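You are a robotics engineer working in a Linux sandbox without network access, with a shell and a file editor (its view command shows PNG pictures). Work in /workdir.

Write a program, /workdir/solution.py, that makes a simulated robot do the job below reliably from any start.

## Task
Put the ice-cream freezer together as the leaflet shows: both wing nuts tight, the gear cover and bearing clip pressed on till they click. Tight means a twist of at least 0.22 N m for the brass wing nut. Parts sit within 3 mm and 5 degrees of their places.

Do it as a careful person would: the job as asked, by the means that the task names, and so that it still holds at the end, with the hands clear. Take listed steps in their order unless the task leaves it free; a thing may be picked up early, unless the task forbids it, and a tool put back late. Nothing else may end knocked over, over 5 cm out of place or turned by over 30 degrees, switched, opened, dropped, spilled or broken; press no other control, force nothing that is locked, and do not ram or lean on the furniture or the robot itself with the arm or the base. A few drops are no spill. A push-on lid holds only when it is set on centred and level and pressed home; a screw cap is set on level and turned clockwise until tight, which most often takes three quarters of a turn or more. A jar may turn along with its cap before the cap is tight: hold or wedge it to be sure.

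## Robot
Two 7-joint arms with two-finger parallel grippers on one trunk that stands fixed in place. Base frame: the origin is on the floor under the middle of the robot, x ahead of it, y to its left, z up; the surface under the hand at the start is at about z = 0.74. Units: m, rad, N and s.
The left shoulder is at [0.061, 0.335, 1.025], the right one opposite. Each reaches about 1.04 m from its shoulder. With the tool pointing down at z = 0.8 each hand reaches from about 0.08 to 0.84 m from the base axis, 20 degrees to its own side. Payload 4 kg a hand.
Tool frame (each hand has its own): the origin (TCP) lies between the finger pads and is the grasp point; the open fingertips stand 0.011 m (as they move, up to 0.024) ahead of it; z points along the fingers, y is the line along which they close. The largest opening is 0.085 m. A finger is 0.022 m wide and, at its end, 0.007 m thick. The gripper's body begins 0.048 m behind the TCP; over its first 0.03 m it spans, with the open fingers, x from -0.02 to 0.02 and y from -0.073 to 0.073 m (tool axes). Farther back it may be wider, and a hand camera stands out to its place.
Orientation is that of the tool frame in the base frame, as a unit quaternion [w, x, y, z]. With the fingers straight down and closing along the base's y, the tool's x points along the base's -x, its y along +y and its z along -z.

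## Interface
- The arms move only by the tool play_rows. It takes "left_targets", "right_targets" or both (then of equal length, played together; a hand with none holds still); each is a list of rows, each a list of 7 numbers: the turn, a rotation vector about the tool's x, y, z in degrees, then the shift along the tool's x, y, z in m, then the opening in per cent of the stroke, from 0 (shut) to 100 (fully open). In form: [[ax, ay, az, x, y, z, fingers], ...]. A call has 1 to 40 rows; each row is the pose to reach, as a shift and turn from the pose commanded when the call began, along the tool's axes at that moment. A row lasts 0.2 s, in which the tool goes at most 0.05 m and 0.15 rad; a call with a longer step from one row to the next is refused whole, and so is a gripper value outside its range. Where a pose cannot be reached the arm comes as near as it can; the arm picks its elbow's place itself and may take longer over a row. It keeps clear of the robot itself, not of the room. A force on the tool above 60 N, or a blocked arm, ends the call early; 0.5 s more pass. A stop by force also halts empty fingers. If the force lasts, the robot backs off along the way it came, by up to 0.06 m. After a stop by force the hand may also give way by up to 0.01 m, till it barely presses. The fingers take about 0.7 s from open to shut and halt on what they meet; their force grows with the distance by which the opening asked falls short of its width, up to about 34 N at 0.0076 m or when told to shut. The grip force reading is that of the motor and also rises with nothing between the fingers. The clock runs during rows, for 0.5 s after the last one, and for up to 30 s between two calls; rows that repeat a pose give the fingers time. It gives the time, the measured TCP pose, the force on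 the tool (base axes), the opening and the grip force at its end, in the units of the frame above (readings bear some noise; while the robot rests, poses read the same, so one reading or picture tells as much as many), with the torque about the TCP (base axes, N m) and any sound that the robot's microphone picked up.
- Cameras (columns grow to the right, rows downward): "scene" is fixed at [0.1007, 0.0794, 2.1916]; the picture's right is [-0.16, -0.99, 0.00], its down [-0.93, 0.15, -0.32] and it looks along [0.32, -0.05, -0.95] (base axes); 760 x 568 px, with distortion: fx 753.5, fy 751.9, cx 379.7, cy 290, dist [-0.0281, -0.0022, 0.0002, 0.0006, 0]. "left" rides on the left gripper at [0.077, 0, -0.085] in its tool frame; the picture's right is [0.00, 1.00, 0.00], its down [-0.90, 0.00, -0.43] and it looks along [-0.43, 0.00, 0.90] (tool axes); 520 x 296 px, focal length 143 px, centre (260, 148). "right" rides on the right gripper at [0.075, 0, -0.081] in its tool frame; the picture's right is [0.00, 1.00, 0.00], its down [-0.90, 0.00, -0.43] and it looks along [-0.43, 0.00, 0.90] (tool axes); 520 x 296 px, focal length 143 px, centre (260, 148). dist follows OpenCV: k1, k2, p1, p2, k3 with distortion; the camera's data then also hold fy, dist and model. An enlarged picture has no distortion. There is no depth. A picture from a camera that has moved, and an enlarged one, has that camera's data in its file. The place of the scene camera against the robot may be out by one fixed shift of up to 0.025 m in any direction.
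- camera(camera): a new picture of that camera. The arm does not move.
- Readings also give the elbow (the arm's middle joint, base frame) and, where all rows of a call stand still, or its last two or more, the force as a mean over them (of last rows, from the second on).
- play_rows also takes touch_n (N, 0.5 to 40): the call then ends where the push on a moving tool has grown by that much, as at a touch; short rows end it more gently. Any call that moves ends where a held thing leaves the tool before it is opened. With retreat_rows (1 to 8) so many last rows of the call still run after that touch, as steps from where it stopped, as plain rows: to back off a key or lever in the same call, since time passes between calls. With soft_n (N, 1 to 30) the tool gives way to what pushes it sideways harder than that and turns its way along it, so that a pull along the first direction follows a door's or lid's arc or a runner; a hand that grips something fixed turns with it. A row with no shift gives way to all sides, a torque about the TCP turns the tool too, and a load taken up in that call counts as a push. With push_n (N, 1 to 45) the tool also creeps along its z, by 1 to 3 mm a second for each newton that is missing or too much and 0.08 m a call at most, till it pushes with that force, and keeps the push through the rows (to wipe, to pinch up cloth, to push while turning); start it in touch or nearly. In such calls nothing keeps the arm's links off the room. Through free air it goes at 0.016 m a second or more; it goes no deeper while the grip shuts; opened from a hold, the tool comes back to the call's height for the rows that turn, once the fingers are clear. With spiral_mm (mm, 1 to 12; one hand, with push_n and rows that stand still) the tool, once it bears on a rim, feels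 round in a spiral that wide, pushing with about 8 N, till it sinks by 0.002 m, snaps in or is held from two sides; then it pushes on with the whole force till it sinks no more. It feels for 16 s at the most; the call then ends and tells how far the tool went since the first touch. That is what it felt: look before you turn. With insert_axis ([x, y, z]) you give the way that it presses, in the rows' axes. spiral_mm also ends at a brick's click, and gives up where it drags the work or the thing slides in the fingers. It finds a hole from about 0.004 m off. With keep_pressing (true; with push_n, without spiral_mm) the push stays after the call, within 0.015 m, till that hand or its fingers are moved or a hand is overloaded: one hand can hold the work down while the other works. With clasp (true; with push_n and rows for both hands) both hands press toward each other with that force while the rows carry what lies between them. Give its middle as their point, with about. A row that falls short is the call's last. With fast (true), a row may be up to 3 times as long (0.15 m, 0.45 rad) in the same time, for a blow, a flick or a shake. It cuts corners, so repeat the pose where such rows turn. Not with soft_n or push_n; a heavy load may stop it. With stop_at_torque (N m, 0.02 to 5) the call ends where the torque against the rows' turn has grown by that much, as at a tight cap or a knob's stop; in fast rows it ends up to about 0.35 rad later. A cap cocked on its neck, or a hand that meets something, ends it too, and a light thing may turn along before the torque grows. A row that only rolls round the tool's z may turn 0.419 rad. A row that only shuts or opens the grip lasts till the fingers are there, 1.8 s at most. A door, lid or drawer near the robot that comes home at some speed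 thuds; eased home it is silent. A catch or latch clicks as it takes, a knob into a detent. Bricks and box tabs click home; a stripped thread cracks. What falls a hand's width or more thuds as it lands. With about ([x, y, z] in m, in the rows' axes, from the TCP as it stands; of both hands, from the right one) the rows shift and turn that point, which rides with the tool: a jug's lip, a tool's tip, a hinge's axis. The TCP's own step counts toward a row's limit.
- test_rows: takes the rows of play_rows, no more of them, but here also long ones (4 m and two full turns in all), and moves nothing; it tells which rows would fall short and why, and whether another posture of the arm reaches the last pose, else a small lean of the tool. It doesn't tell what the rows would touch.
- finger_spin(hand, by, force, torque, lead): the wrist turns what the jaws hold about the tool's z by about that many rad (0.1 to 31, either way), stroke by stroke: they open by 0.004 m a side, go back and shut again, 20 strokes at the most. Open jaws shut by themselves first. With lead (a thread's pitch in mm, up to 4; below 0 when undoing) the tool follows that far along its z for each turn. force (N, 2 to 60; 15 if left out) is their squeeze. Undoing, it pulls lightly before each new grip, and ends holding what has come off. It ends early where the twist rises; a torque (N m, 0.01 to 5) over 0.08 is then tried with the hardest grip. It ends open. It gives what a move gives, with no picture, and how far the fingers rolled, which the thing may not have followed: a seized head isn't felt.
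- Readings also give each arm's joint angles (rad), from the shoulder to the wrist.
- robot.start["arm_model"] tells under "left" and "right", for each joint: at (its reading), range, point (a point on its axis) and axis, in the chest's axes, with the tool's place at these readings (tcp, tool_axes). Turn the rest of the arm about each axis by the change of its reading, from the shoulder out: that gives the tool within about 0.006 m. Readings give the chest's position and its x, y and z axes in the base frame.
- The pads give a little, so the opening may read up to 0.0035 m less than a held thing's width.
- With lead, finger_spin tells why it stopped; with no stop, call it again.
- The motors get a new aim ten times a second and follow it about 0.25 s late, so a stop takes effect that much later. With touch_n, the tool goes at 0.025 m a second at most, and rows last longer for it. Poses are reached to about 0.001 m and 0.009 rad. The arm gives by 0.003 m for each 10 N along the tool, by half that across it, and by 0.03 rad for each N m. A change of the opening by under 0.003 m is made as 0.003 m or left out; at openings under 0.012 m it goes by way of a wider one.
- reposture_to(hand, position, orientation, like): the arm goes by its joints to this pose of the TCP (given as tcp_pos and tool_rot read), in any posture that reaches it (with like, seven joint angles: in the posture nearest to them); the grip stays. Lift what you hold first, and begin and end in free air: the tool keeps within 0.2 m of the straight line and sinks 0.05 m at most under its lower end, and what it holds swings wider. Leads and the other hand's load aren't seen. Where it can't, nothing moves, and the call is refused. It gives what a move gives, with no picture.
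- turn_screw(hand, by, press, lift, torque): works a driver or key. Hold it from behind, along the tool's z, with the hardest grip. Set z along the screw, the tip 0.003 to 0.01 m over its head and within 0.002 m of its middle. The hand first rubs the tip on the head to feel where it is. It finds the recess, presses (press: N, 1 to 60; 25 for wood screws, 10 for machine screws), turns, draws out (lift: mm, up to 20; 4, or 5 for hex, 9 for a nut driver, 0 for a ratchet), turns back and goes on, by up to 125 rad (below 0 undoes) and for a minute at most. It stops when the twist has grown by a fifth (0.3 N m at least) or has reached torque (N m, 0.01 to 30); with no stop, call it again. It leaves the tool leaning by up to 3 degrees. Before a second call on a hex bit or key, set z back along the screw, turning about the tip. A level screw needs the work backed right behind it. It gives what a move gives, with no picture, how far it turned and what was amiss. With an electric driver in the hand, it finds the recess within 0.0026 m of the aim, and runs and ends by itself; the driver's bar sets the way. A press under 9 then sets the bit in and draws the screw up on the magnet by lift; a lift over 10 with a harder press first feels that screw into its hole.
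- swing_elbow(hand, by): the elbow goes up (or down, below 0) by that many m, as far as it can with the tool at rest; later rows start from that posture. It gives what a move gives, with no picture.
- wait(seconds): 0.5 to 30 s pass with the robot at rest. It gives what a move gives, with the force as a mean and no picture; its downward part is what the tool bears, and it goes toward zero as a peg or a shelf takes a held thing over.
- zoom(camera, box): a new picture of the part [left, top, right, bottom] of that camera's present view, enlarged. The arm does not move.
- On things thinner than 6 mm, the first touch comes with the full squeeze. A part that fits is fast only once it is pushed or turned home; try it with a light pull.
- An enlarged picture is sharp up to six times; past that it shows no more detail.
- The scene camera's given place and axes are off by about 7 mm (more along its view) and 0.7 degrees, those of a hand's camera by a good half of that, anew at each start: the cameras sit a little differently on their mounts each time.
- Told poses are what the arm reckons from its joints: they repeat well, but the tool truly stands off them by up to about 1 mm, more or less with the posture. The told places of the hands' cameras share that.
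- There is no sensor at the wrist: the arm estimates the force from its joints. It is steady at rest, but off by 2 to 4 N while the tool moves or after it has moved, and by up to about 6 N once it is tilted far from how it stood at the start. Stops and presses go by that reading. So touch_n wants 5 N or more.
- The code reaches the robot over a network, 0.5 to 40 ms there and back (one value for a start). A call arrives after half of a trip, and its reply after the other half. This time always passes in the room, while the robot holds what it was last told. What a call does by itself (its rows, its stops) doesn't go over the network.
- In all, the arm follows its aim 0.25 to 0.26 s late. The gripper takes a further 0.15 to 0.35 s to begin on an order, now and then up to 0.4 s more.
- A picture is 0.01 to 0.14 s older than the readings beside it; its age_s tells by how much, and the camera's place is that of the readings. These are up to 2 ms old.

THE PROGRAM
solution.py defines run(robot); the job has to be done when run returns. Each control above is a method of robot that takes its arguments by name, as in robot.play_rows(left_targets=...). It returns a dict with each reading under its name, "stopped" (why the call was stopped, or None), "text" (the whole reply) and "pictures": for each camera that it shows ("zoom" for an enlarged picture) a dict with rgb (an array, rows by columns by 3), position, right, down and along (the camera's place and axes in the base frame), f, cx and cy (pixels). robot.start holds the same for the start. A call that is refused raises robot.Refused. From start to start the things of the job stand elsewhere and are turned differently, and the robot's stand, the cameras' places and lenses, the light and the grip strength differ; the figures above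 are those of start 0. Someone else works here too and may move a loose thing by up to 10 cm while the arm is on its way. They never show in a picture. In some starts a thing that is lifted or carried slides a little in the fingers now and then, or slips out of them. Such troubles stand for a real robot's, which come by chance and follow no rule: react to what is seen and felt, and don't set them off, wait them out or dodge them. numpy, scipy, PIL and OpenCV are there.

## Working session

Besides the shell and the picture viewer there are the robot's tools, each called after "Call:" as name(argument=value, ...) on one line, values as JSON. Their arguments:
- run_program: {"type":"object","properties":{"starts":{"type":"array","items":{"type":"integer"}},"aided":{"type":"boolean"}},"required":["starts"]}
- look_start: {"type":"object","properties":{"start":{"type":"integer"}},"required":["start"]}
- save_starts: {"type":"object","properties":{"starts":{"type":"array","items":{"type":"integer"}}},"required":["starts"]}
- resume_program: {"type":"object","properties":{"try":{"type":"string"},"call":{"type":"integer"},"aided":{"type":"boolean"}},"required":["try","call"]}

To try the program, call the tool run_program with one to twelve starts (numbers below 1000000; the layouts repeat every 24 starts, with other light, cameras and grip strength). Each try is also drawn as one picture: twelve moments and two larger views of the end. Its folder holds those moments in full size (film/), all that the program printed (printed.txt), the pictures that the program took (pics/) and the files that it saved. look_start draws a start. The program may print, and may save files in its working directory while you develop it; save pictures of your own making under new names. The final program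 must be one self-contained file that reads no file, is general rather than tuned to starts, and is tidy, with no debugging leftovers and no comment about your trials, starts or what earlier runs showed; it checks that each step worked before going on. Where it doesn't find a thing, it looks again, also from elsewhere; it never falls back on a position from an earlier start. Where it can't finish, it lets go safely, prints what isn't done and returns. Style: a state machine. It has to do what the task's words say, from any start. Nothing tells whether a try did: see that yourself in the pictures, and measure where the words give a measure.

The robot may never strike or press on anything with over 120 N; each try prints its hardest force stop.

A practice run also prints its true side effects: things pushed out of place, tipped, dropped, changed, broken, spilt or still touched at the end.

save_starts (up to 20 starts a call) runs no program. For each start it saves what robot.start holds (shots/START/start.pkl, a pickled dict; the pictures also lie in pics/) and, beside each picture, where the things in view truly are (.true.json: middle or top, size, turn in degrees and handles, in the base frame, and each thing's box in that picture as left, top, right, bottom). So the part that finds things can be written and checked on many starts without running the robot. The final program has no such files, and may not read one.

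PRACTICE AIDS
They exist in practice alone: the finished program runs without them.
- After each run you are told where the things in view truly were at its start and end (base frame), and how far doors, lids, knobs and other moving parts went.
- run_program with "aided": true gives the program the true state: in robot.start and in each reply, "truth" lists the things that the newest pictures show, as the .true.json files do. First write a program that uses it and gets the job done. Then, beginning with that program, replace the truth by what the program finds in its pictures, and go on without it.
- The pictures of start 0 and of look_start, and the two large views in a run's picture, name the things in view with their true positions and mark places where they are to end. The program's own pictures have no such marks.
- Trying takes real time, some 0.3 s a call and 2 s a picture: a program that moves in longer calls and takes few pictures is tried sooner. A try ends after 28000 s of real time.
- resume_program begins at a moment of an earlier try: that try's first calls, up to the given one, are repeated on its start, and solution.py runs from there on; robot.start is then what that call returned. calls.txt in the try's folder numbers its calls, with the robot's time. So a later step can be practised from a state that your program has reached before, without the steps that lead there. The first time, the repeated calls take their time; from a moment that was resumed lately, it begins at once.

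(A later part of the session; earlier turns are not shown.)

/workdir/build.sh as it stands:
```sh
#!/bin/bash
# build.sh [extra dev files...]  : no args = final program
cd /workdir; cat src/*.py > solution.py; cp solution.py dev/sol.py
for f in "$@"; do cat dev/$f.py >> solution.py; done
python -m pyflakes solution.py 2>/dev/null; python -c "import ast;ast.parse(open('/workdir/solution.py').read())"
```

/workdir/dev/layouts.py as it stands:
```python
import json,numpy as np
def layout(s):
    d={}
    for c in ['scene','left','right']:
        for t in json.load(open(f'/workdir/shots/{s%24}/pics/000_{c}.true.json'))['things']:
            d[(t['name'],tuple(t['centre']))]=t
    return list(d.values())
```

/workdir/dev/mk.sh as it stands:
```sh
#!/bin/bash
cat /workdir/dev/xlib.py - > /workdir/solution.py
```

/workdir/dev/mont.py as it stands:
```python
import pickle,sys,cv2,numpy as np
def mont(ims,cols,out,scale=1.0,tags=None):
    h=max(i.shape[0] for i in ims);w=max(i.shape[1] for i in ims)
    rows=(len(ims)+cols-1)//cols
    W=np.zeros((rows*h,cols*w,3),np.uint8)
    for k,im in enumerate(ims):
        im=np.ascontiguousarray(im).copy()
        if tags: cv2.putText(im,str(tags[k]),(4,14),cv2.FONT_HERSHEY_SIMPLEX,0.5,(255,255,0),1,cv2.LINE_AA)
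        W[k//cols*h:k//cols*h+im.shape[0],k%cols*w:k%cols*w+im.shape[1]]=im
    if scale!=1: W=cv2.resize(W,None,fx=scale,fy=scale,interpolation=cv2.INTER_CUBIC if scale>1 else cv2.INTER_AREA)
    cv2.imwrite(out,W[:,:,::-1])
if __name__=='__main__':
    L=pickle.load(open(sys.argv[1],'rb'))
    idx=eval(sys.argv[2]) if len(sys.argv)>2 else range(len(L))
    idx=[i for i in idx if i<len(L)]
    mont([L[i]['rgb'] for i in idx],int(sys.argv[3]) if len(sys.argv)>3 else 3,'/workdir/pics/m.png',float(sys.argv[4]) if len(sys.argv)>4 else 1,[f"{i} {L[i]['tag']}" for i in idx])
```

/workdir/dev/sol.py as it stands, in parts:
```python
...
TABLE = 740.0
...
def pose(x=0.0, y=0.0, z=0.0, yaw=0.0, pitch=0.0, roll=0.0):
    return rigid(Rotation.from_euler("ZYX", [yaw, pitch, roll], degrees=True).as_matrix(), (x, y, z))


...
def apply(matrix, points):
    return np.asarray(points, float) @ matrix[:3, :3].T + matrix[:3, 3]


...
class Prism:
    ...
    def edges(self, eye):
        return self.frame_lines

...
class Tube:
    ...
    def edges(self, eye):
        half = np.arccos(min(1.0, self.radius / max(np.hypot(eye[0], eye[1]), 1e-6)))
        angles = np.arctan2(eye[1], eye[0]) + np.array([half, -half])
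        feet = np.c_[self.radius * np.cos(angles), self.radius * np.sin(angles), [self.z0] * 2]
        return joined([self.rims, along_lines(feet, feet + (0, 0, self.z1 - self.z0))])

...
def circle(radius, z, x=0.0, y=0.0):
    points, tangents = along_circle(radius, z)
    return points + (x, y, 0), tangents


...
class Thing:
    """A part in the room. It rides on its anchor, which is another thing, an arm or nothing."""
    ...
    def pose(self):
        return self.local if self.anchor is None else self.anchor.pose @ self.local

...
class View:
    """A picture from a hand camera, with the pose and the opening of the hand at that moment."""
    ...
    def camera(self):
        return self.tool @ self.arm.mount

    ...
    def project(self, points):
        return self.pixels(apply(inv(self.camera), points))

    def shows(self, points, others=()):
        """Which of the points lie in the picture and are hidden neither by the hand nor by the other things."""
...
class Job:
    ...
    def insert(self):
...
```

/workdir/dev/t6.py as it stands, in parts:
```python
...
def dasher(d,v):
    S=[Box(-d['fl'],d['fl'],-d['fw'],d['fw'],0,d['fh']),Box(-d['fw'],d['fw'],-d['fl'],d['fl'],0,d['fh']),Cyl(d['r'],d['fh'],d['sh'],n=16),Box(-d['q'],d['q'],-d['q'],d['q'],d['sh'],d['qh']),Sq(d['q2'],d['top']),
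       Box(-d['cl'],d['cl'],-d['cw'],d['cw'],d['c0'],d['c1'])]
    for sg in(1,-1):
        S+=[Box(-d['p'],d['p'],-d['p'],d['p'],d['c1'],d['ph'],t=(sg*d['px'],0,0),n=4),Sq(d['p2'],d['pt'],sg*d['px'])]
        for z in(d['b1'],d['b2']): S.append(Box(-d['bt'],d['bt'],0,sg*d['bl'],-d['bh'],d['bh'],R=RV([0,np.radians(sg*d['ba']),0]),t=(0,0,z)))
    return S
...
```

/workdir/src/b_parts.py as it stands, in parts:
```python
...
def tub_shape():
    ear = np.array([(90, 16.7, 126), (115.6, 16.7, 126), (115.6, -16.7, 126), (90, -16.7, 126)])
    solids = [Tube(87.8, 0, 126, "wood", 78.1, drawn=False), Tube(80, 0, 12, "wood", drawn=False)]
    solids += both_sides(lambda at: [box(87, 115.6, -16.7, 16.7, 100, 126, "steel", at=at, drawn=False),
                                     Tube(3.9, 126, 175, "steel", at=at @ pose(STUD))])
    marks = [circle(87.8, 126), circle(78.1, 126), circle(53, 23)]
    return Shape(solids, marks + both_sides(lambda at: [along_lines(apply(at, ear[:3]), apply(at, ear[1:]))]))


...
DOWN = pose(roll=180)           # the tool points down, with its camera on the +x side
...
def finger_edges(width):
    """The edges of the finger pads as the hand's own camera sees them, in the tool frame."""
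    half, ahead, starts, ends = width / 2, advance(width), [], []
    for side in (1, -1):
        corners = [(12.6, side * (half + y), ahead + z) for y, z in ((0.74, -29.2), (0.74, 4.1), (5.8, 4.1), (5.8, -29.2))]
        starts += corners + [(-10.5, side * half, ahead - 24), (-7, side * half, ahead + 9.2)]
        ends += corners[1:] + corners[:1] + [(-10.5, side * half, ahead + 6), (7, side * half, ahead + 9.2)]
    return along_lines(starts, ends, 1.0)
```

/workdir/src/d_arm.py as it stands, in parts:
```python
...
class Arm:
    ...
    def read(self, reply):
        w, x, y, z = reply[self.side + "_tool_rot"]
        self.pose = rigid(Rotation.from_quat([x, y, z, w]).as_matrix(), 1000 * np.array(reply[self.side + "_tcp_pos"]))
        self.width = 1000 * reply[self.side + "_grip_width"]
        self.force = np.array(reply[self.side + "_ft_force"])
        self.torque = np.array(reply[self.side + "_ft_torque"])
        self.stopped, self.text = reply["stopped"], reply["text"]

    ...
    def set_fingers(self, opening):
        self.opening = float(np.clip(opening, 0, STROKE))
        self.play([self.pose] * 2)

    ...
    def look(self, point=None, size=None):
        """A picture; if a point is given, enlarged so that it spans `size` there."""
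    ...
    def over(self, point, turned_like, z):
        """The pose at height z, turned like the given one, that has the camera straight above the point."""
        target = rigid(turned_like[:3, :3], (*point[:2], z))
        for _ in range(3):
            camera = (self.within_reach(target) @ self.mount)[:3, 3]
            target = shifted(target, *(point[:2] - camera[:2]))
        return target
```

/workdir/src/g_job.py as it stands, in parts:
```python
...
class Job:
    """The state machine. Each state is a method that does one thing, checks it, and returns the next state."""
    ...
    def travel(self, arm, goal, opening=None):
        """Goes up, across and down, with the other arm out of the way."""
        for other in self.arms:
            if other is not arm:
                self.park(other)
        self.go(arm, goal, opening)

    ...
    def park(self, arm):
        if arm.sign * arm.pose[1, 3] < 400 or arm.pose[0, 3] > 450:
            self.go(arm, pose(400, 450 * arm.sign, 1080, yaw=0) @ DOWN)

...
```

View /workdir/runs/008_start10/film.png

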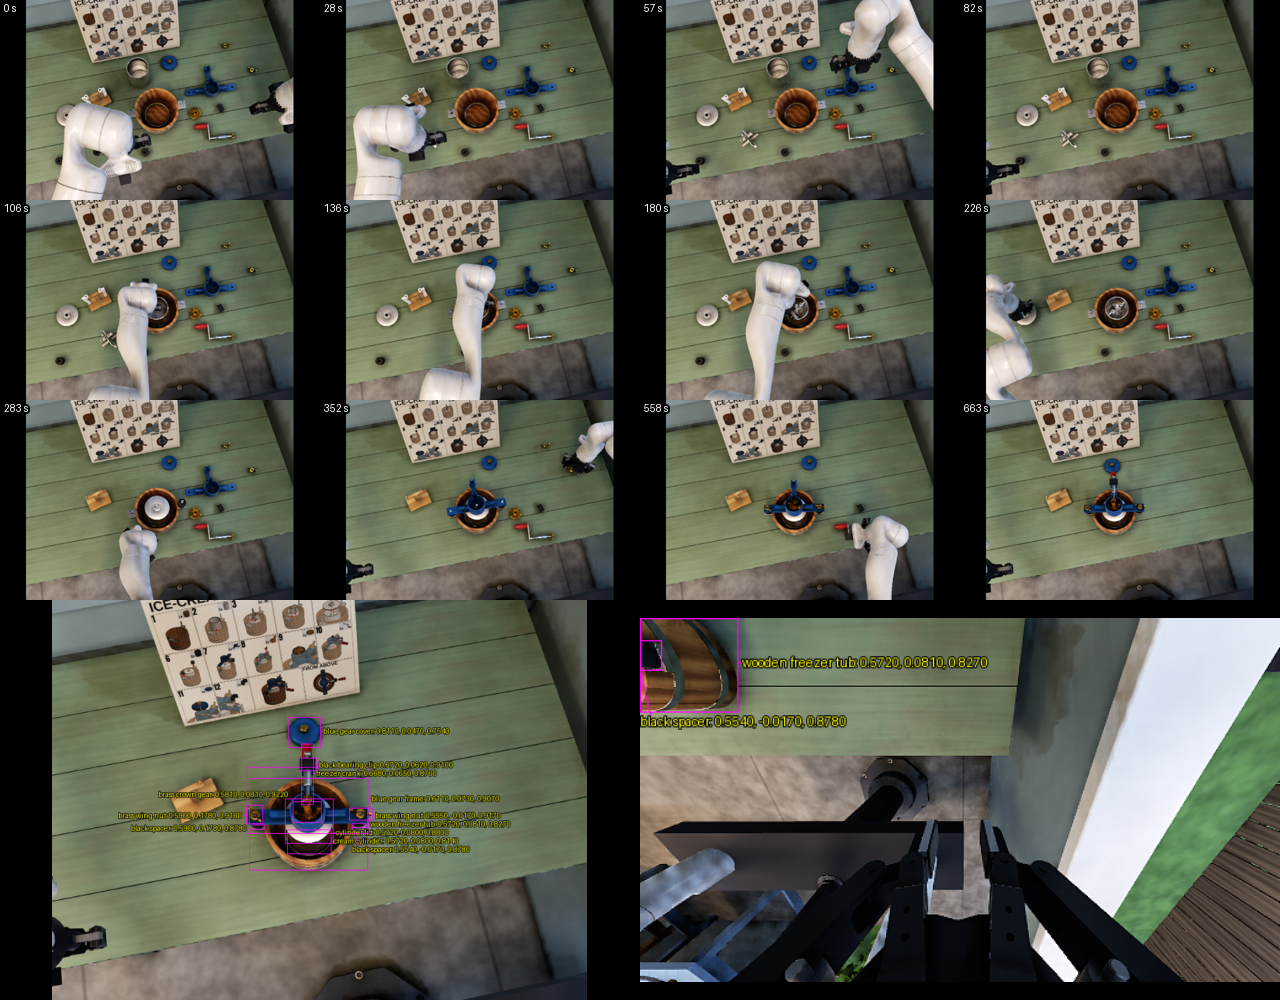

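```bash
cd /workdir && cat > dev/lg.py <<'E'
"""lg.py RUN first_call last_call [filter regex] : compact log"""
import sys,re
r,a,b=sys.argv[1],int(sys.argv[2]),int(sys.argv[3]); pat=sys.argv[4] if len(sys.argv)>4 else '.'
import glob
for l in open(glob.glob(f'/workdir/runs/{r}/log.txt')[0]):
    m=re.match(r'\[\s*(\d+)\s+([\d.]+)\]\s*(.*)',l)
    if not m: print(l.rstrip()[:200]); continue
    if not a<=int(m[1])<=b or not re.search(pat,m[3]): continue
    t=m[3]
    t=re.sub(r'stopped in row (\d+) \(\w+ hand\): the force on the tool changed by as much as was asked','TOUCH',t)
    t=re.sub(r'; the commanded pose.*?measured one','',t); t=t.replace("{'touch_n': 7.0} ",'t ').replace('-0.0','0').replace('0.0 ','0 ').replace(' 0.0)',' 0)').replace("'",'')
    if not re.search('touch|push|spin',pat): t=re.sub(r' e\((\S+ \S+ \S+) [^)]*\)',r' e(\1)',t)
    print(m[1],t[:int(sys.argv[5]) if len(sys.argv)>5 else 260])
E
python dev/lg.py 008_start10 251 330 'spin|TEXT|push|was asked|PLAN|== ti|TRUE' 420 | cut -c1-420
```

```text
254 == tighten wing nut
255 r finger_spin {by: 31, force: 20, torque: 0.3, lead: 1.25} (575.7 -28.9 930.4 45.4 0.8 0.2)  F(0 2 -0) Tz0.01 w19.6 the grip shut on nothing {fingers rolled: 3.648, strokes: 3}
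255 TEXT 
260 FIT#53 wing nut [79, 80] share 0.43 d(0.5 11.0 -22.2 0 0 -18.7) (563.9 -34.2 892.8 100.4 0 0) TRUE (575 -30 906) yaw -104 tilt 0
260 PLAN right  wing nut cost 1.9 (839.3 -312.3 769.1 3.0 -15.0 0) -> (573.0 165.0 944.1 44.0 -15.0 0) cpu 0.0
262 FIT#54 wing nut [81] share 0.84 d(0.1 1.0 0 0 0 0.5) (844.0 -311.9 740 93.5 0 0) TRUE (845 -312 740) yaw 93 tilt 0
267 FIT#55 wing nut [82] share 0.81 d(0.2 0.2 0 0 0 0.7) (843.9 -311.8 740 94.2 0 0) TRUE (845 -312 740) yaw 93 tilt 1
270 FIT#56 tub [83] share 0.67 d(0.8 1.9 0 0 0 0) (577.2 69.0 740 -91.0 0 0) TRUE (577 69 740) yaw -91 tilt 0
272 FIT#57 wing nut [84] share 0.83 d(0 -0.1 0.8 0.5 -0.4 -0.4) (578.9 168.4 932.0 133.7 -0.4 0.5) TRUE (580 169 931) yaw 133 tilt 1
272 FIT#58 wing nut [84] share 0.82 d(0 0 0 0 0 -0.2) (578.8 168.3 931.2 133.9 0 0) TRUE (580 169 931) yaw 133 tilt 1
276 r 5r t (573.9 163.7 935.9 43.4 -15.1 -0.1) e(-0.9 -0.2 -1.1 0.1 -0.1 -0.2) F(-0 1 -2) Tz0.14 w42.0 TOUCH; the commanded pose now lies on the rows line, as far along as the tool got {stopped in row 5 (right hand): "the force on the tool changed by as much as was asked; the commanded pose now lies on the rows line, as far along as the tool got"}
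277 == tighten wing nut
278 r finger_spin {by: 31, force: 20, torque: 0.3, lead: 1.25} (573.6 167.7 941.1 30.7 -14.2 2.7)  F(-2 1 -2) Tz0.05 w4.4 the grip shut on nothing {fingers rolled: 10.507, strokes: 5}
278 TEXT 
283 FIT#59 wing nut [85, 86] share 0.30 d(-6.4 6.6 -11.1 0 0 5.2) (578.6 158.8 903.9 139.2 0 0) TRUE (590 178 905) yaw -149 tilt 0
283 PLAN left  crown gear cost 2.6 (551.9 -100 776.0 -105.0 10 0) -> (581.2 63.6 936.4 -61.4 10 0) cpu 1.3
286 FIT#60 crown gear [87] share 0.77 d(-0.5 0 0 0 0 -0.4) (553.1 -95.5 740 -105.4 0 0) TRUE (553 -96 740) yaw -105 tilt 0
291 FIT#61 crown gear [88] share 0.69 d(-0.5 0.1 0 0 0 0.5) (553.3 -95.1 740 -104.9 0 0) TRUE (553 -96 740) yaw -105 tilt 0
294 FIT#62 dasher [89] share 0.24 d(-3.7 0 0 0 0 -0.2) (577.5 70.5 756.5 -61.6 0 0) TRUE (573 80 756) yaw -71 tilt 0
296 FIT#63 crown gear [90] share 0.74 d(0.8 0.1 1.1 0.4 -0.1 0.3) (577.3 69.4 933.9 -61.2 -0.2 0.3) TRUE (577 69 933) yaw -62 tilt 0
296 FIT#64 crown gear [90] share 0.70 d(-0.1 -0.1 0 0 0 0.7) (576.7 70.1 932.8 -60.8 -0.1 -0.1) TRUE (577 69 933) yaw -62 tilt 0
297 l 2r t (579.9 66.6 967.2 -62.7 9.8 0.1) e(0.1 0.7 5.1 0 0 0) F(0 -2 -2) Tz09 w17.2 TOUCH; the commanded pose now lies on the rows line, as far along as the tool got {stopped in row 2 (left hand): "the force on the tool changed by as much as was asked; the commanded pose now lies on the rows line, as far along as the tool got"}
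298 l 2r t (579.9 66.6 967.2 -62.7 9.8 0.1) e(0.1 0.7 5.1 0 0 0) F(0 -2 -1) Tz-0.10 w17.2 TOUCH; the commanded pose now lies on the rows line, as far along as the tool got {stopped in row 2 (left hand): "the force on the tool changed by as much as was asked; the commanded pose now lies on the rows line, as far along as the tool got"}
299 l 5r t (579.9 66.6 967.2 -62.7 9.8 0.1) e(0.1 0.7 10.1 0 0 0) F(0 -2 -1) Tz-0.12 w17.2 TOUCH; the commanded pose now lies on the rows line, as far along as the tool got {stopped in row 4 (left hand): "the force on the tool changed by as much as was asked; the commanded pose now lies on the rows line, as far along as the tool got"}
300 l 13r t (580 66.6 967.2 -62.7 9.8 0.1) e(0.2 0.7 18.1 0 0 0) F(0 -2 -0) Tz-0.17 w17.2 TOUCH; the commanded pose now lies on the rows line, as far along as the tool got {stopped in row 5 (left hand): "the force on the tool changed by as much as was asked; the commanded pose now lies on the rows line, as far along as the tool got"}
301 l 3r {push_n: 10, spiral_mm: 4, insert_axis: [0.17, 0.0, 0.99]} (581.0 74.0 961.7 -63.0 9.6 0) e(1.0 7.4 -5.5 -0.2 -0.1 -0.4) F(1 -2 -2) Tz-0.14 w17.2 stopped in row 3 (left hand): it sank and bears again, or is held from two sides {the left tool went since the first touch: [0.001, 0.0074, 0057], stopped in row 3 (left hand): it sank and bears again, or is held from two sides}
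301 TEXT 
302 l 5r t (582.0 73.9 960.2 -62.7 9.6 0.3) e(2.2 8.0 19.1 0 -0.4 -0.1) F(1 0 -2) Tz09 w17.2 TOUCH; the commanded pose now lies on the rows line, as far along as the tool got {stopped in row 3 (left hand): "the force on the tool changed by as much as was asked; the commanded pose now lies on the rows line, as far along as the tool got"}
303 l 5r t (581.4 73.4 959.6 -62.4 9.8 0.4) e(1.6 7.5 18.5 0.1 -0.4 0.2) F(1 2 -2) Tz09 w17.2 TOUCH; the commanded pose now lies on the rows line, as far along as the tool got {stopped in row 3 (left hand): "the force on the tool changed by as much as was asked; the commanded pose now lies on the rows line, as far along as the tool got"}
304 l 21r t (581.5 73.6 958.1 -63.1 9.9 -0.3) e(1.7 7.7 29.0 0 0.3 -0.4) F(1 1 -3) Tz-0.15 w17.2 TOUCH; the commanded pose now lies on the rows line, as far along as the tool got {stopped in row 6 (left hand): "the force on the tool changed by as much as was asked; the commanded pose now lies on the rows line, as far along as the tool got"}
305 l 21r t (581.9 73.8 957.0 -62.9 9.9 -0.1) e(2.1 7.9 27.9 0 0.1 -0.2) F(2 1 -2) Tz0.02 w17.2 TOUCH; the commanded pose now lies on the rows line, as far along as the tool got {stopped in row 5 (left hand): "the force on the tool changed by as much as was asked; the commanded pose now lies on the rows line, as far along as the tool got"}
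310 FIT#65 crown gear [91, 92] share 0.43 d(-2.7 -8.0 -0.6 0 0 -4.2) (569.2 69.0 899.9 -65.9 0 0) TRUE (582 75 897) yaw -40 tilt 38
310 PLAN left  crank cost 1.9 (425.8 -182.9 767.6 84.4 2.0 -5.8) -> (645.9 68.4 940.8 -0.3 0 0) cpu 0.0
312 FIT#66 crank [93] share 0.61 d(-1.0 -0.2 -0.1 0 0 -0.3) (427.7 -184.7 749.8 84.1 2.0 -5.8) TRUE (428 -184 750) yaw 153 tilt 95
317 FIT#67 crank [94] share 0.63 d(0.1 0.3 0 0 0.1 -0.6) (427.4 -184.6 749.8 83.5 2.0 -5.8) TRUE (427 -184 750) yaw 152 tilt 95
320 FIT#68 gear frame [95] share 0.31 d(-2.8 -0.4 0 0 0 -1.9) (578.5 71.6 893.9 -92.3 0 0) TRUE (575 79 874) yaw -100 tilt 10
322 FIT#69 crank [96] share 0.67 d(-0.3 0 0.2 0.7 -1.6 0.9) (645.3 69.2 949.0 -1.5 -1.9 0.6) TRUE (694 6 750) yaw -130 tilt 90
322 FIT#70 crank [96] share 0.61 d(0.1 0.5 0.1 0 0 -0.1) (645.7 69.7 948.8 -2.4 -0.3 -0.1) TRUE (694 6 750) yaw -130 tilt 90
326 l 9r t (643.8 70.4 938.6 -2.4 0.6 -0.4) e(-1.7 1.7 5.1 0 0.5 -0.7) F(1 -2 -2) Tz-0.17 w16.0 TOUCH; the commanded pose now lies on the rows line, as far along as the tool got {stopped in row 9 (left hand): "the force on the tool changed by as much as was asked; the commanded pose now lies on the rows line, as far along as the tool got"}
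327 l 4r t (643.7 70.5 938.8 -2.3 0.2 -0.3) e(-1.8 1.8 5.3 0 0.2 -0.5) F(0 -2 -2) Tz-0.36 w16.0 TOUCH; the commanded pose now lies on the rows line, as far along as the tool got {stopped in row 4 (left hand): "the force on the tool changed by as much as was asked; the commanded pose now lies on the rows line, as far along as the tool got"}
```

```bash
cd /workdir && cat > dev/sv.py <<'E'
"""sv.py RUN [view ids] cols scale | RUN f[fit ids] : show views, or fits with model overlay"""
import sys,pickle,numpy as np,cv2
sys.path.insert(0,'/workdir/dev')
from sol import *
from mont import mont
KINDS={k.name:k for k in globals().values() if isinstance(k,Kind)}
def load(r): return pickle.load(open(f'/workdir/runs/{r}/dev.pkl','rb'))
class A:
    def __init__(s,m,w): s.mount=m; s.width=w
def mkview(d,mounts=None):
    return View(d,A((mounts or {}).get(d['side'],d['mount']),d['width']),d['tool'])
def mkthing(name,T,rest=None,done=False):
    t=Thing(KINDS[name],T); t.rest=t.rest if rest is None else rest; t.done=done; return t
def bright(im): return (255*(im/255.)**0.7).astype(np.uint8)
def overlay(v,things,others=(),im=None,col=(255,0,255)):
    im=bright(v.rgb) if im is None else im
    for t in things:
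        P,T=t.shape.edges(apply(inv(t.pose),v.camera[:3,3])); W=apply(t.pose,P); ok=v.shows(W,[o for o in others if o is not t])
        for p in v.project(W[ok]): cv2.circle(im,tuple(np.round(p*16).astype(int)),9,col,-1,cv2.LINE_AA,4)
    return im
if __name__=='__main__':
    ims=[];tags=[];a=sys.argv[1:]; cols=3; sc=1.0
    while a:
        if a[0][0]=='-': cols,sc=int(a[0][1:].split('x')[0]),float(a[0].split('x')[1]); a=a[1:]; continue
        D=load(a[0]); q=a[1]; a=a[2:]
        if q[0]=='f':
            for i in eval(q[1:]):
                F=D['fits'][i]
                for k in F['views']:
                    ims.append(overlay(mkview(D['views'][k],F['mounts']),[mkthing(F['kind'],F['after'],F['rest'])],[mkthing(*o) for o in F['others']])); tags.append(f'f{i} v{k}')
        else:
            for k in eval(q): ims.append(bright(D['views'][k]['rgb'])); tags.append(f"v{k} {D['views'][k]['state']}")
    mont(ims,cols,'/workdir/pics/m.png',sc,tags)
E
python dev/sv.py 008_start10 "f[3,9,15,17,27,44,47]" -3x1
```

```text
(no output)
```

View /workdir/pics/m.png

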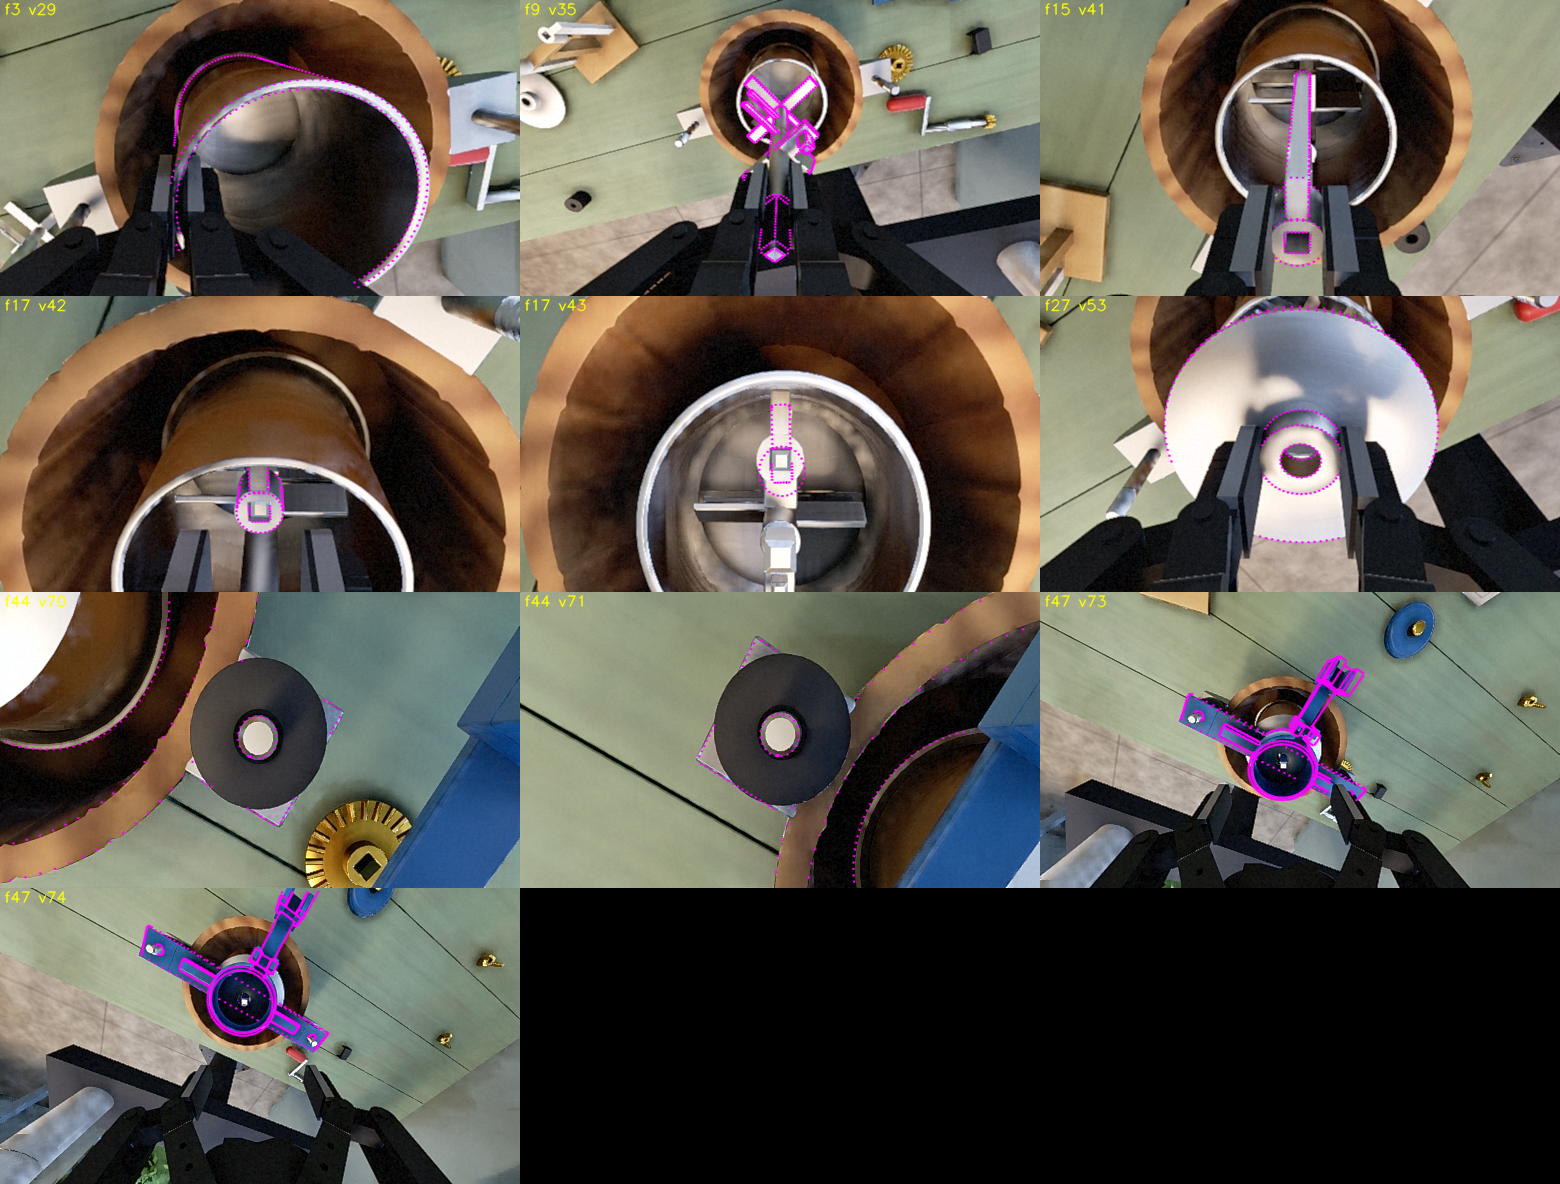

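```bash
cd /workdir && sed -i "s/    t=re.sub(r'; the commanded pose.\*/    t=re.sub(r'\\\\{.?stopped in row.*','',t); t=re.sub(r'; the commanded pose.*','',t); t=re.sub(r\"\\\\{'touch_n': [\\\\d.]+\\\\} \",'t ',t).replace('-0.0 ','0 ').replace(' 0.0 ',' 0 ').replace(' 0.0)',' 0)').replace(\"'\",'')/" dev/lg.py && sed -i "s/'  TEXT'/'TEXT'/; /if name != 'play_rows' or 'push_n' in k: L/d" dev/hook.py; python dev/lg.py 008_start4 165 400 'spin|push|was asked|== ins|left the|\[\d+, \d+\]' 215 | awk '!/TOUCH/ || !(p ~ /TOUCH/) {print} {p=$0}'; echo; python dev/lg.py 008_start3 225 400 'spin|push|was asked|== ins|left the|\[\d+, \d+\]' 215 | awk '!/TOUCH/ || !(p ~ /TOUCH/) {print} {p=$0}'; python dev/lg.py 008_start3 326 400; python dev/lg.py 008_start10 360 400 'push|was asked|TRUE'
```

```text
  File "/workdir/dev/lg.py", line 11
    t=re.sub(r'\{.?stopped in row.*','',t); t=re.sub(r'; the commanded pose.*','',t); t=re.sub(r"\{'touch_n': [\d.]+\} ",'t ',t).replace('-0.0 ','0 ').replace(' 0.0 ',' 0 ').replace(' 0.0)',' 0)').replace("'",'')?measured one','',t); t=t.replace("{'touch_n': 7.0} ",'t ').replace('-0.0','0').replace('0.0 ','0 ').replace(' 0.0)',' 0)').replace("'",'')
                                                                                                                                                                                                                                                                                                                                      ^
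SyntaxError: unmatched ')'
  File "/workdir/dev/lg.py", line 11
    t=re.sub(r'\{.?stopped in row.*','',t); t=re.sub(r'; the commanded pose.*','',t); t=re.sub(r"\{'touch_n': [\d.]+\} ",'t ',t).replace('-0.0 ','0 ').replace(' 0.0 ',' 0 ').replace(' 0.0)',' 0)').replace("'",'')?measured one','',t); t=t.replace("{'touch_n': 7.0} ",'t ').replace('-0.0','0').replace('0.0 ','0 ').replace(' 0.0)',' 0)').replace("'",'')
                                                                                                                                                                                                                                                                                                                                      ^
SyntaxError: unmatched ')'
  File "/workdir/dev/lg.py", line 11
    t=re.sub(r'\{.?stopped in row.*','',t); t=re.sub(r'; the commanded pose.*','',t); t=re.sub(r"\{'touch_n': [\d.]+\} ",'t ',t).replace('-0.0 ','0 ').replace(' 0.0 ',' 0 ').replace(' 0.0)',' 0)').replace("'",'')?measured one','',t); t=t.replace("{'touch_n': 7.0} ",'t ').replace('-0.0','0').replace('0.0 ','0 ').replace(' 0.0)',' 0)').replace("'",'')
                                                                                                                                                                                                                                                                                                                                      ^
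SyntaxError: unmatched ')'
  File "/workdir/dev/lg.py", line 11
    t=re.sub(r'\{.?stopped in row.*','',t); t=re.sub(r'; the commanded pose.*','',t); t=re.sub(r"\{'touch_n': [\d.]+\} ",'t ',t).replace('-0.0 ','0 ').replace(' 0.0 ',' 0 ').replace(' 0.0)',' 0)').replace("'",'')?measured one','',t); t=t.replace("{'touch_n': 7.0} ",'t ').replace('-0.0','0').replace('0.0 ','0 ').replace(' 0.0)',' 0)').replace("'",'')
                                                                                                                                                                                                                                                                                                                                      ^
SyntaxError: unmatched ')'
```

```bash
cd /workdir && cat > dev/lg.py <<'E'
"""lg.py RUN first_call last_call [filter regex] [width] : compact log; repeated touches are left out"""
import sys,re,glob
r,a,b=sys.argv[1],int(sys.argv[2]),int(sys.argv[3]); pat=sys.argv[4] if len(sys.argv)>4 else '.'
last=None
for l in open(glob.glob(f'/workdir/runs/{r}/log.txt')[0]):
    m=re.match(r'\[\s*(\d+)\s+([\d.]+)\]\s*(.*)',l)
    if not m: continue
    if not a<=int(m[1])<=b or not re.search(pat,m[3]): continue
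    t=m[3]
    t=re.sub(r''',? ?\{?['"]stopped in row.*''','',t)
    t=re.sub(r'stopped in row (\d+) \(\w+ hand\): ','',t).replace('the force on the tool changed by as much as was asked','TOUCH')
    t=re.sub(r'; the commanded pose[^{]*','',t); t=re.sub(r"\{'touch_n': [\d.]+\} ",'t ',t); t=re.sub(r",? ?'insert_axis': \[.*?\]",'',t)
    t=re.sub(r'(?<![\d.])-?0\.0(?!\d)','0',t).replace("'",'').replace(' 0 0)',')').replace('the left tool went since the first touch','went').replace('the right tool went since the first touch','went')
    t=re.sub(r' e\((\S+ \S+ [^ )]+)[^)]*\)',r' e(\1)',t)
    z=re.search(r't \(\S+ \S+ (\S+)',t); z=float(z[1].rstrip(')')) if z and 'TOUCH' in t else None
    if z is not None and last is not None and abs(z-last)<0.5: continue
    last=z
    print(m[1],t[:int(sys.argv[5]) if len(sys.argv)>5 else 220])
E
python dev/lg.py 008_start4 165 400 'spin|push|was asked|== ins|left the|\[\d+, \d+\]'; echo; python dev/lg.py 008_start3 205 325 'spin|push|was asked|== ins|left the|\[\d+, \d+\]'; python dev/lg.py 008_start3 326 400; python dev/lg.py 008_start10 360 400 'push|was asked|TRUE'
```

```text
166 FIT#29 lid [54, 55] share 0.79 d(-0.6 -0.8 -0.4 0 0 -0.5) (596.6 61.6 872.6 72.9) TRUE (597 62 871) yaw 73 tilt 0
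176 == insert spacer
182 l 3r {push_n: 10, spiral_mm: 4} (592.9 -36.7 894.3 -31.7 -0.1 0.1) e(-0.2 0 -48.1) F(-1 0 2) Tz0.05 w30.7 it sank and bears again, or is held from two sides{went: [-0.0003, 0.0003, -0.0481]
183 l 5r t (592.8 -36.8 894.3 -31.2 -0.2 0.1) e(-1.0 0.3 7.0) F(-1 0 1) Tz0.05 w30.7 TOUCH
188 FIT#35 spacer [60, 61] share 0.85 d(-0.3 0 -0.1 0 0 1.6) (593.6 -36.9 865.9 -179.9) TRUE (594 -37 865) yaw -174 tilt 0
198 == insert spacer
205 l 9r t (593.4 162.2 896.3 -16.7 -10.0 -0.2) e(-0.4 -0.1 7.1) F(-1 2 2) Tz0.01 w30.7 TOUCH
211 FIT#41 spacer [66, 67] share 0.85 d(-0.3 0 -0.5 0 0 2.7) (597.9 160.9 865.5 -178.8) TRUE (599 161 865) yaw 170 tilt 0
224 FIT#44 tub [70, 71] share 0.67 d(-0.4 1.1 0 0 0 0.1) (596.1 62.2 740.0 -91.4) TRUE (596 62 740) yaw -91 tilt 0
224 == insert gear frame
231 r 11r t (594.8 61.6 935.6 28.6 -4.9 -0.1) e(0.1 -0.1 14.2) F(-0 -2 -4) Tz-0.14 w63.7 TOUCH
236 FIT#47 gear frame [73, 74] share 0.47 d(0.4 1.5 0.6 0 0 0.7) (597.6 61.8 891.6 -90.7) TRUE (598 62 874) yaw -91 tilt 10
246 == insert wing nut
252 r 5r t (591.8 -37.4 933.1 28.5 0 -0.5) e(-0.7 -0.4 -0.8) F(-3 -3 3) Tz-0.04 w42.1 TOUCH
254 r finger_spin {by: 31, force: 20, torque: 0.3, lead: 1.25} (592.5 -36.3 932.7 -27.1 -0.2 -0.9)  F(0 -2 0) Tz0.23 w61.6 the twist at the wrist rose to the torque asked for {fingers rolled: 10.21, strokes: 6}
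259 FIT#53 wing nut [79, 80] share 0.45 d(3.3 2.7 -20.7 0 0 0.5) (589.1 -35.1 894.3 119.1) TRUE (594 -37 904) yaw -118 tilt 0
269 == insert wing nut
276 r finger_spin {by: 31, force: 20, torque: 0.3, lead: 1.25} (601.3 161.8 934.9 -126.1 13.8 3.3)  F(-0 -3 0) Tz0.03 w85.3  {fingers rolled: 12.392, strokes: 5}
277 r finger_spin {by: 31, force: 20, torque: 0.3, lead: 1.25} (608.5 172.6 941.9 54.5 -14.3 -3.0)  F(-2 -3 0) Tz0.06 w3.9 the grip shut on nothing {fingers rolled: 7.103, strokes: 4}
282 FIT#59 wing nut [85, 86] share 0.40 d(4.2 0.3 -15.4 0 0 8.5) (601.5 157.5 899.6 -37.9) TRUE (603 163 903) yaw 54 tilt 0
292 == insert crown gear
299 r 8r t (597.9 62.5 934.9 41.6 -5.4 0) e(-0.1 -0.2 5.9) F(1 -1 1) Tz-0.05 w17.2 TOUCH
305 FIT#65 crown gear [91, 92] share 0.80 d(-0.4 0 -0.3 0 0 0.9) (599.9 64.3 900.9 -138.0) TRUE (600 64 899) yaw -138 tilt 0
315 == insert crank
327 FIT#71 crank [97, 98] share 0.28 d(5.8 -1.0 -10.0 0.1 0.2 -1.5) (670.0 59.9 910.6 -4.2 0.2 0.1) TRUE (732 43 750) yaw -93 tilt 10
337 == insert gear cover
343 r 3r {push_n: 10, spiral_mm: 4} (595.5 60.7 968.6 41.0 -7.0 0.3) e(-2.6 -1.3 -1.2) F(2 1 7) Tz-0.04 w17.7  {went: [-0.0026, -0.0012, -0.0013]}
344 r 9r t (596.6 60.9 968.9 41.1 -6.3 0.3) e(-2.2 -1.0 12.0) F(-0 -3 0) Tz-0.21 w17.7 TOUCH
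345 r 15r {push_n: 25} (595.8 61.6 968.3 41.2 -7.2 0.3) e(-0.8 0.7 -0.6) F(-7 -7 24) Tz-0.15 w17.7  
350 FIT#77 gear cover [103, 104] share 0.70 d(-0.6 -2.5 2.3 0 0 -2.9) (598.2 63.9 927.8 -80.9) TRUE (598 64 928) yaw -80 tilt 1

206 l 3r {push_n: 10, spiral_mm: 4} (632.4 198.2 893.2 -20.2 -0.7 0) e(-1.4 0.3 -48.9) F(-2 -1 2) Tz0.28 w29.7 it sank and bears again, or is held from two sides{went: [-0.001, 0.0001, -0.0483]
207 l 5r t (632.3 198.2 893.2 -20.2 -0.7 0) e(-2.2 0.5 5.7) F(-1 -1 2) Tz0.26 w29.7 TOUCH
212 FIT#41 spacer [66, 67] share 0.82 d(0.2 0 0.2 0 0 5.7) (632.1 198.6 866.2 -14.3) TRUE (632 198 865) yaw -20 tilt 0
225 FIT#44 tub [70, 71] share 0.70 d(0.1 0.6 0 0 0 -0.1) (624.1 99.9 740.0 -95.0) TRUE (623 100 740) yaw -95 tilt 0
225 == insert gear frame
232 r 9r t (621.8 98.3 932.0 39.9 -10.0 0.5) e(-0.6 0 8.7) F(-2 1 -3) Tz0.23 w66.1 TOUCH
238 FIT#47 gear frame [73, 74] share 0.51 d(0.3 2.5 2.1 0 0 0.6) (626.5 99.3 893.1 -94.4) TRUE (625 100 874) yaw -95 tilt 10
248 == insert wing nut
255 r finger_spin {by: 31, force: 20, torque: 0.3, lead: 1.25} (614.5 2.5 928.4 44.5 0.1 -0.1)  F(-1 1 -0) Tz0.16 w19.6 the grip shut on nothing {fingers rolled: 10.071, strokes: 5}
260 FIT#53 wing nut [79, 80] share 0.44 d(1.1 7.5 -22.8 0 0 -18.3) (608.1 -0.8 892.2 96.6) TRUE (614 3 904) yaw -104 tilt 0
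270 == insert wing nut
275 r 6r t (630.0 192.0 947.8 40.3 -30.4 -0.7) e(0 0.1 7.0) F(-1 2 -1) Tz-0.03 w42.0 TOUCH
277 r finger_spin {by: 31, force: 20, torque: 0.3, lead: 1.25} (629.8 189.4 946.5 39.8 -30.3 -0.8)  F(1 3 -1) Tz0.15 w0 the grip shut on nothing {heard: thud, thud, fingers rolled: 3.142, strokes: 2}
282 FIT#59 wing nut [85, 86] share 0.19 d(2.7 -4.4 -7.6 0 0 -10.9) (640.1 203.7 907.4 119.0) TRUE (614 3 904) yaw -104 tilt 0
293 == insert crown gear
300 l 8r t (631.4 100.3 933.7 -25.8 -0.1 0) e(0.3 0.1 5.5) F(-1 -2 1) Tz0.13 w17.1 TOUCH
306 FIT#65 crown gear [91, 92] share 0.71 d(0.9 -0.3 -0.8 0 0 0.7) (631.6 100.5 900.5 5.1) TRUE (631 100 899) yaw 4 tilt 0
316 == insert crank
327 l 4r  (664.8 74.7 988.8 -5.6 -4.6 0) e(0 0 0.7) F(-2 -0 0) Tz-0.13 w31.8  
328 FIT#71 crank [97, 98] share 0.26 d(2.7 -5.0 -10.0 0.1 0.2 -2.2) (701.4 90.4 912.1 -6.4 0.2 0.1) TRUE (760 65 750) yaw -97 tilt 13
328 == choose gear cover
328 PLAN left  gear cover cost 1.5 (793.1 165.0 780.9 -19.0 -15.0 0) -> (626.5 102.6 968.1 -19.2 -15.0 0) cpu 0.1
328 == approach gear cover
329 l 13r  (792.5 164.7 810.2 -19.2 -14.6 0.3) e(-0.6 -0.3 -0.7) F(-0 -1 -1) Tz0.06 w31.8  
330 FIT#72 gear cover [99] share 0.58 d(1.2 -0.1 0 0) (797.9 163.5 740.0 161.0) TRUE (799 163 740) yaw 161 tilt 0
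330 == grasp gear cover
331 l 2r  (792.2 165.4 802.1 -19.0 -15.0 -0.5) e(0.2 -0.1 -0.1) F(-2 -2 -1) Tz0.16 w31.8  
332 l 3r t (791.6 165.7 788.1 -19.2 -15.1 0) e(-0.4 0.2 -0.8) F(2 -2 0) Tz0.19 w31.8  
333 l 3r t (792.3 166.1 781.5 -18.7 -14.6 0.2) e(0.3 0.6 0.6) F(0 -1 -1) Tz-0.11 w31.8  
334 l 2r  (792.4 166.0 781.7 -18.6 -14.7 0.1) e(0.1 -0.1 0.2) F(0 -2 -2) Tz-0.08 w17.8  
335 FIT#73 gear cover [100] share 0.50 d(0.1 -0.6 0 0) (798.0 164.1 740.0 161.0) TRUE (799 164 740) yaw 161 tilt 0
335 == carry gear cover
336 l 6r  (792.6 165.9 806.5 -18.7 -14.6 0.2) e(0.2 -0.1 -0.2) F(-0 -3 -4) Tz0.08 w17.8  
337 l 16r  (791.7 166.7 930.0 -18.7 -14.9 0.2) e(204.3 48.2 -64.8) F(0 -1 -1) Tz0.02 w0 the held thing left the tool
337 Traceback (most recent call last):
363 FIT#79 bearing clip [106] share 0.70 d(0.1 -0.4 0 0 0 1.1) (552.6 -210.2 740.0 -165.4) TRUE (553 -211 740) yaw -166 tilt 1
366 FIT#80 gear frame [107] share 0.55 d(-5.6 -2.0 0 0 0 -5.6) (575.5 81.4 893.9 -101.0) TRUE (575 80 874) yaw -100 tilt 11
368 FIT#81 bearing clip [108] share 0.79 d(0.5 -2.9 5.2 -19.4 -1.8 0.4) (668.2 62.6 951.8 -99.9 -2.0 -19.5) TRUE (672 62 947) yaw -101 tilt 0
368 FIT#82 bearing clip [108] share 0.69 d(0.1 0.2 0 0 0 -0.2) (671.3 62.4 946.6 -100.8 -0.4 -0.1) TRUE (672 62 947) yaw -101 tilt 0
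374 l 15r {push_n: 25} (669.3 63.3 922.6 -11.3 -11.6 -0.5) e(2.9 -0.4 -18.0) F(-2 1 24) Tz-0.10 w32.0  
379 FIT#83 bearing clip [109, 110] share 0.69 d(-0.1 2.9 -17.5 0 0 0.1) (673.6 62.5 899.8 -100.9) TRUE (672 62 898) yaw -101 tilt 11
```

```bash
cd /workdir
python dev/sv.py 008_start4 "[2,3,4,6,7,9,10,15,16,18,19,21]" -3x1
```

```text
(no output)
```

View /workdir/pics/m.png

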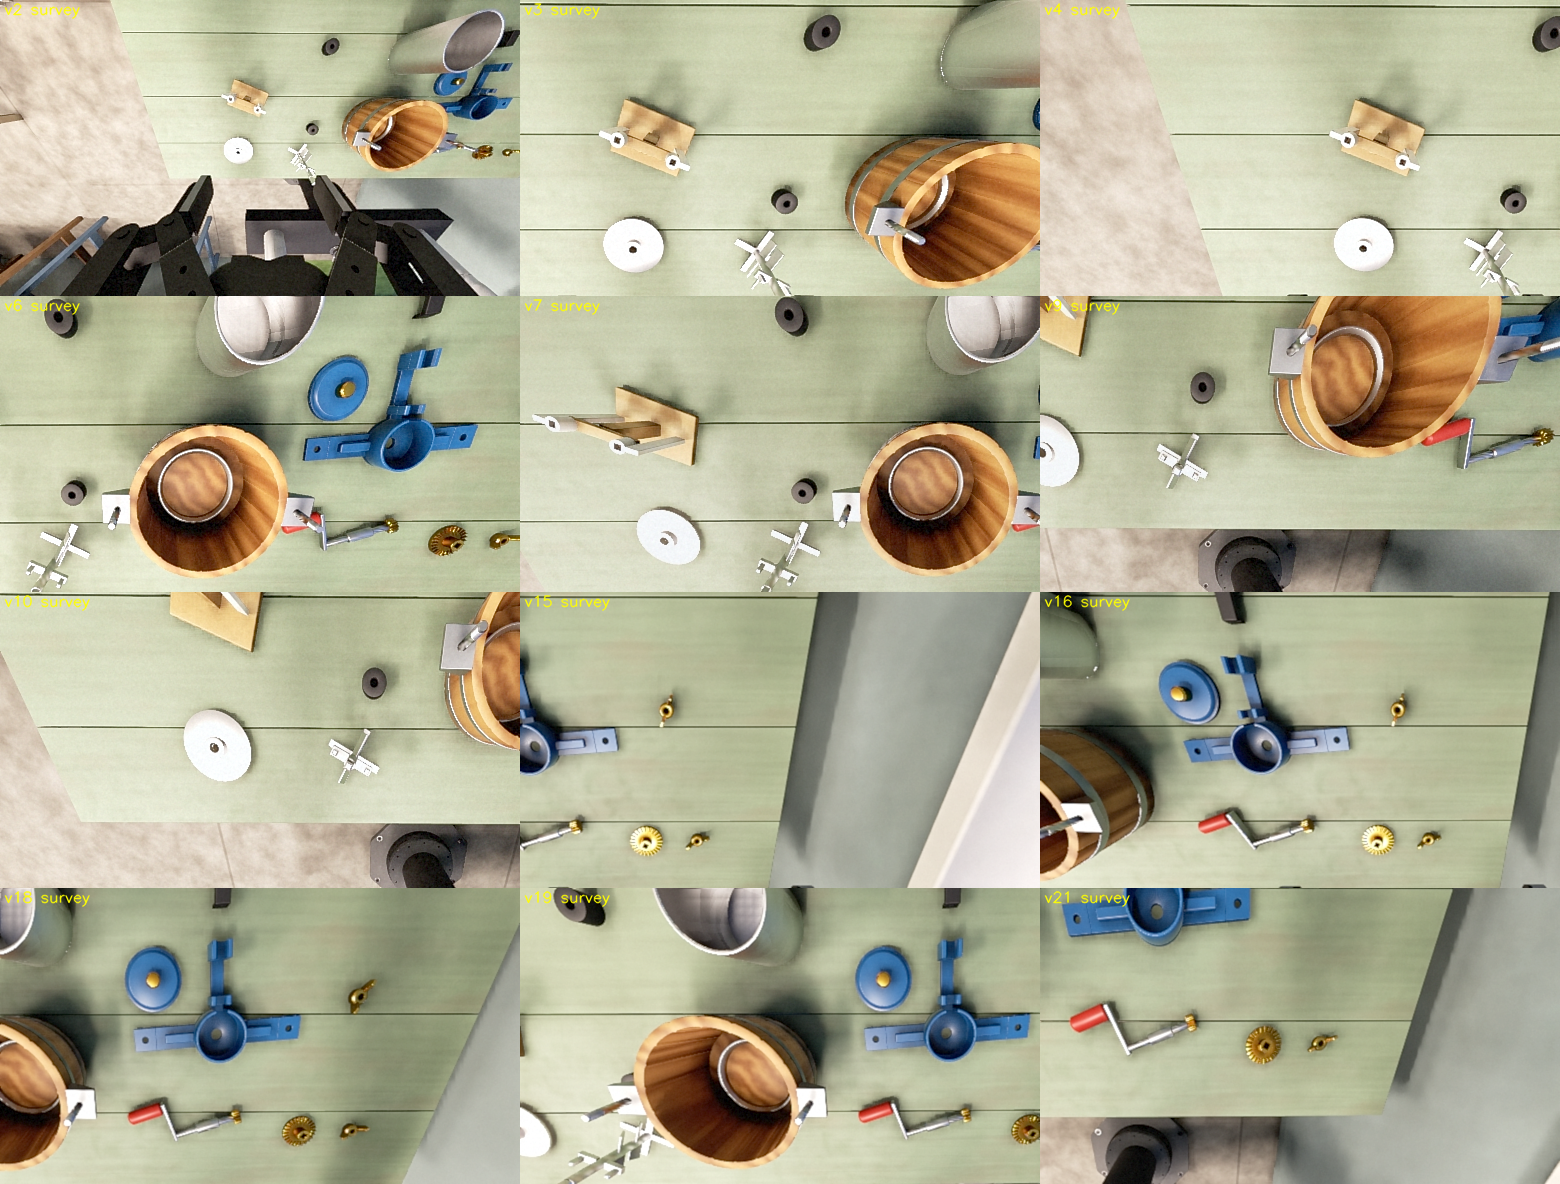

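```bash
cd /workdir && python - <<'E'
p='src/b_parts.py'; s=open(p).read()
s=s.replace('((0.74, -29.2), (0.74, 4.1), (5.8, 4.1), (5.8, -29.2))','((0.74, -28.2), (0.74, 5.1), (5.8, 5.1), (5.8, -28.2))').replace('ahead + 9.2','ahead + 10.2').replace('ahead + 6)','ahead + 7)')
s=s.replace('126','125').replace('circle(53, 23)','circle(53, 22)')
open(p,'w').write(s)
E
cat > dev/surveyonly.py <<'E'
def wake(s):
    for arm in s.arms:
        s.park(arm)
    for arm in s.arms:
        arm.set_fingers(45)
        arm.look(apply(arm.pose, (0, 0, -3)), 60)
        arm.opening = 85
        for x, y in ((660, 450), (660, 270), (660, 90), (780, 120), (520, 120)):
            y *= arm.sign
            s.travel(arm, arm.over(np.array([x, y]), pose(pitch=-10 if x < 700 else -20) @ DOWN, 1120 if x < 700 else 1080))
            if x == 660:
                for xx in (510, 800): arm.look(np.array([xx, y, TABLE]), 310)
            else: arm.look(np.array([x + 20, y, TABLE]), 380)
        s.park(arm)
Job.wake = wake; Job.survey = Job.calibrate = wake
E
./build.sh hook surveyonly && cd dev && python smoke.py 3
```

```text
left 14 t 45.600000000000016
```

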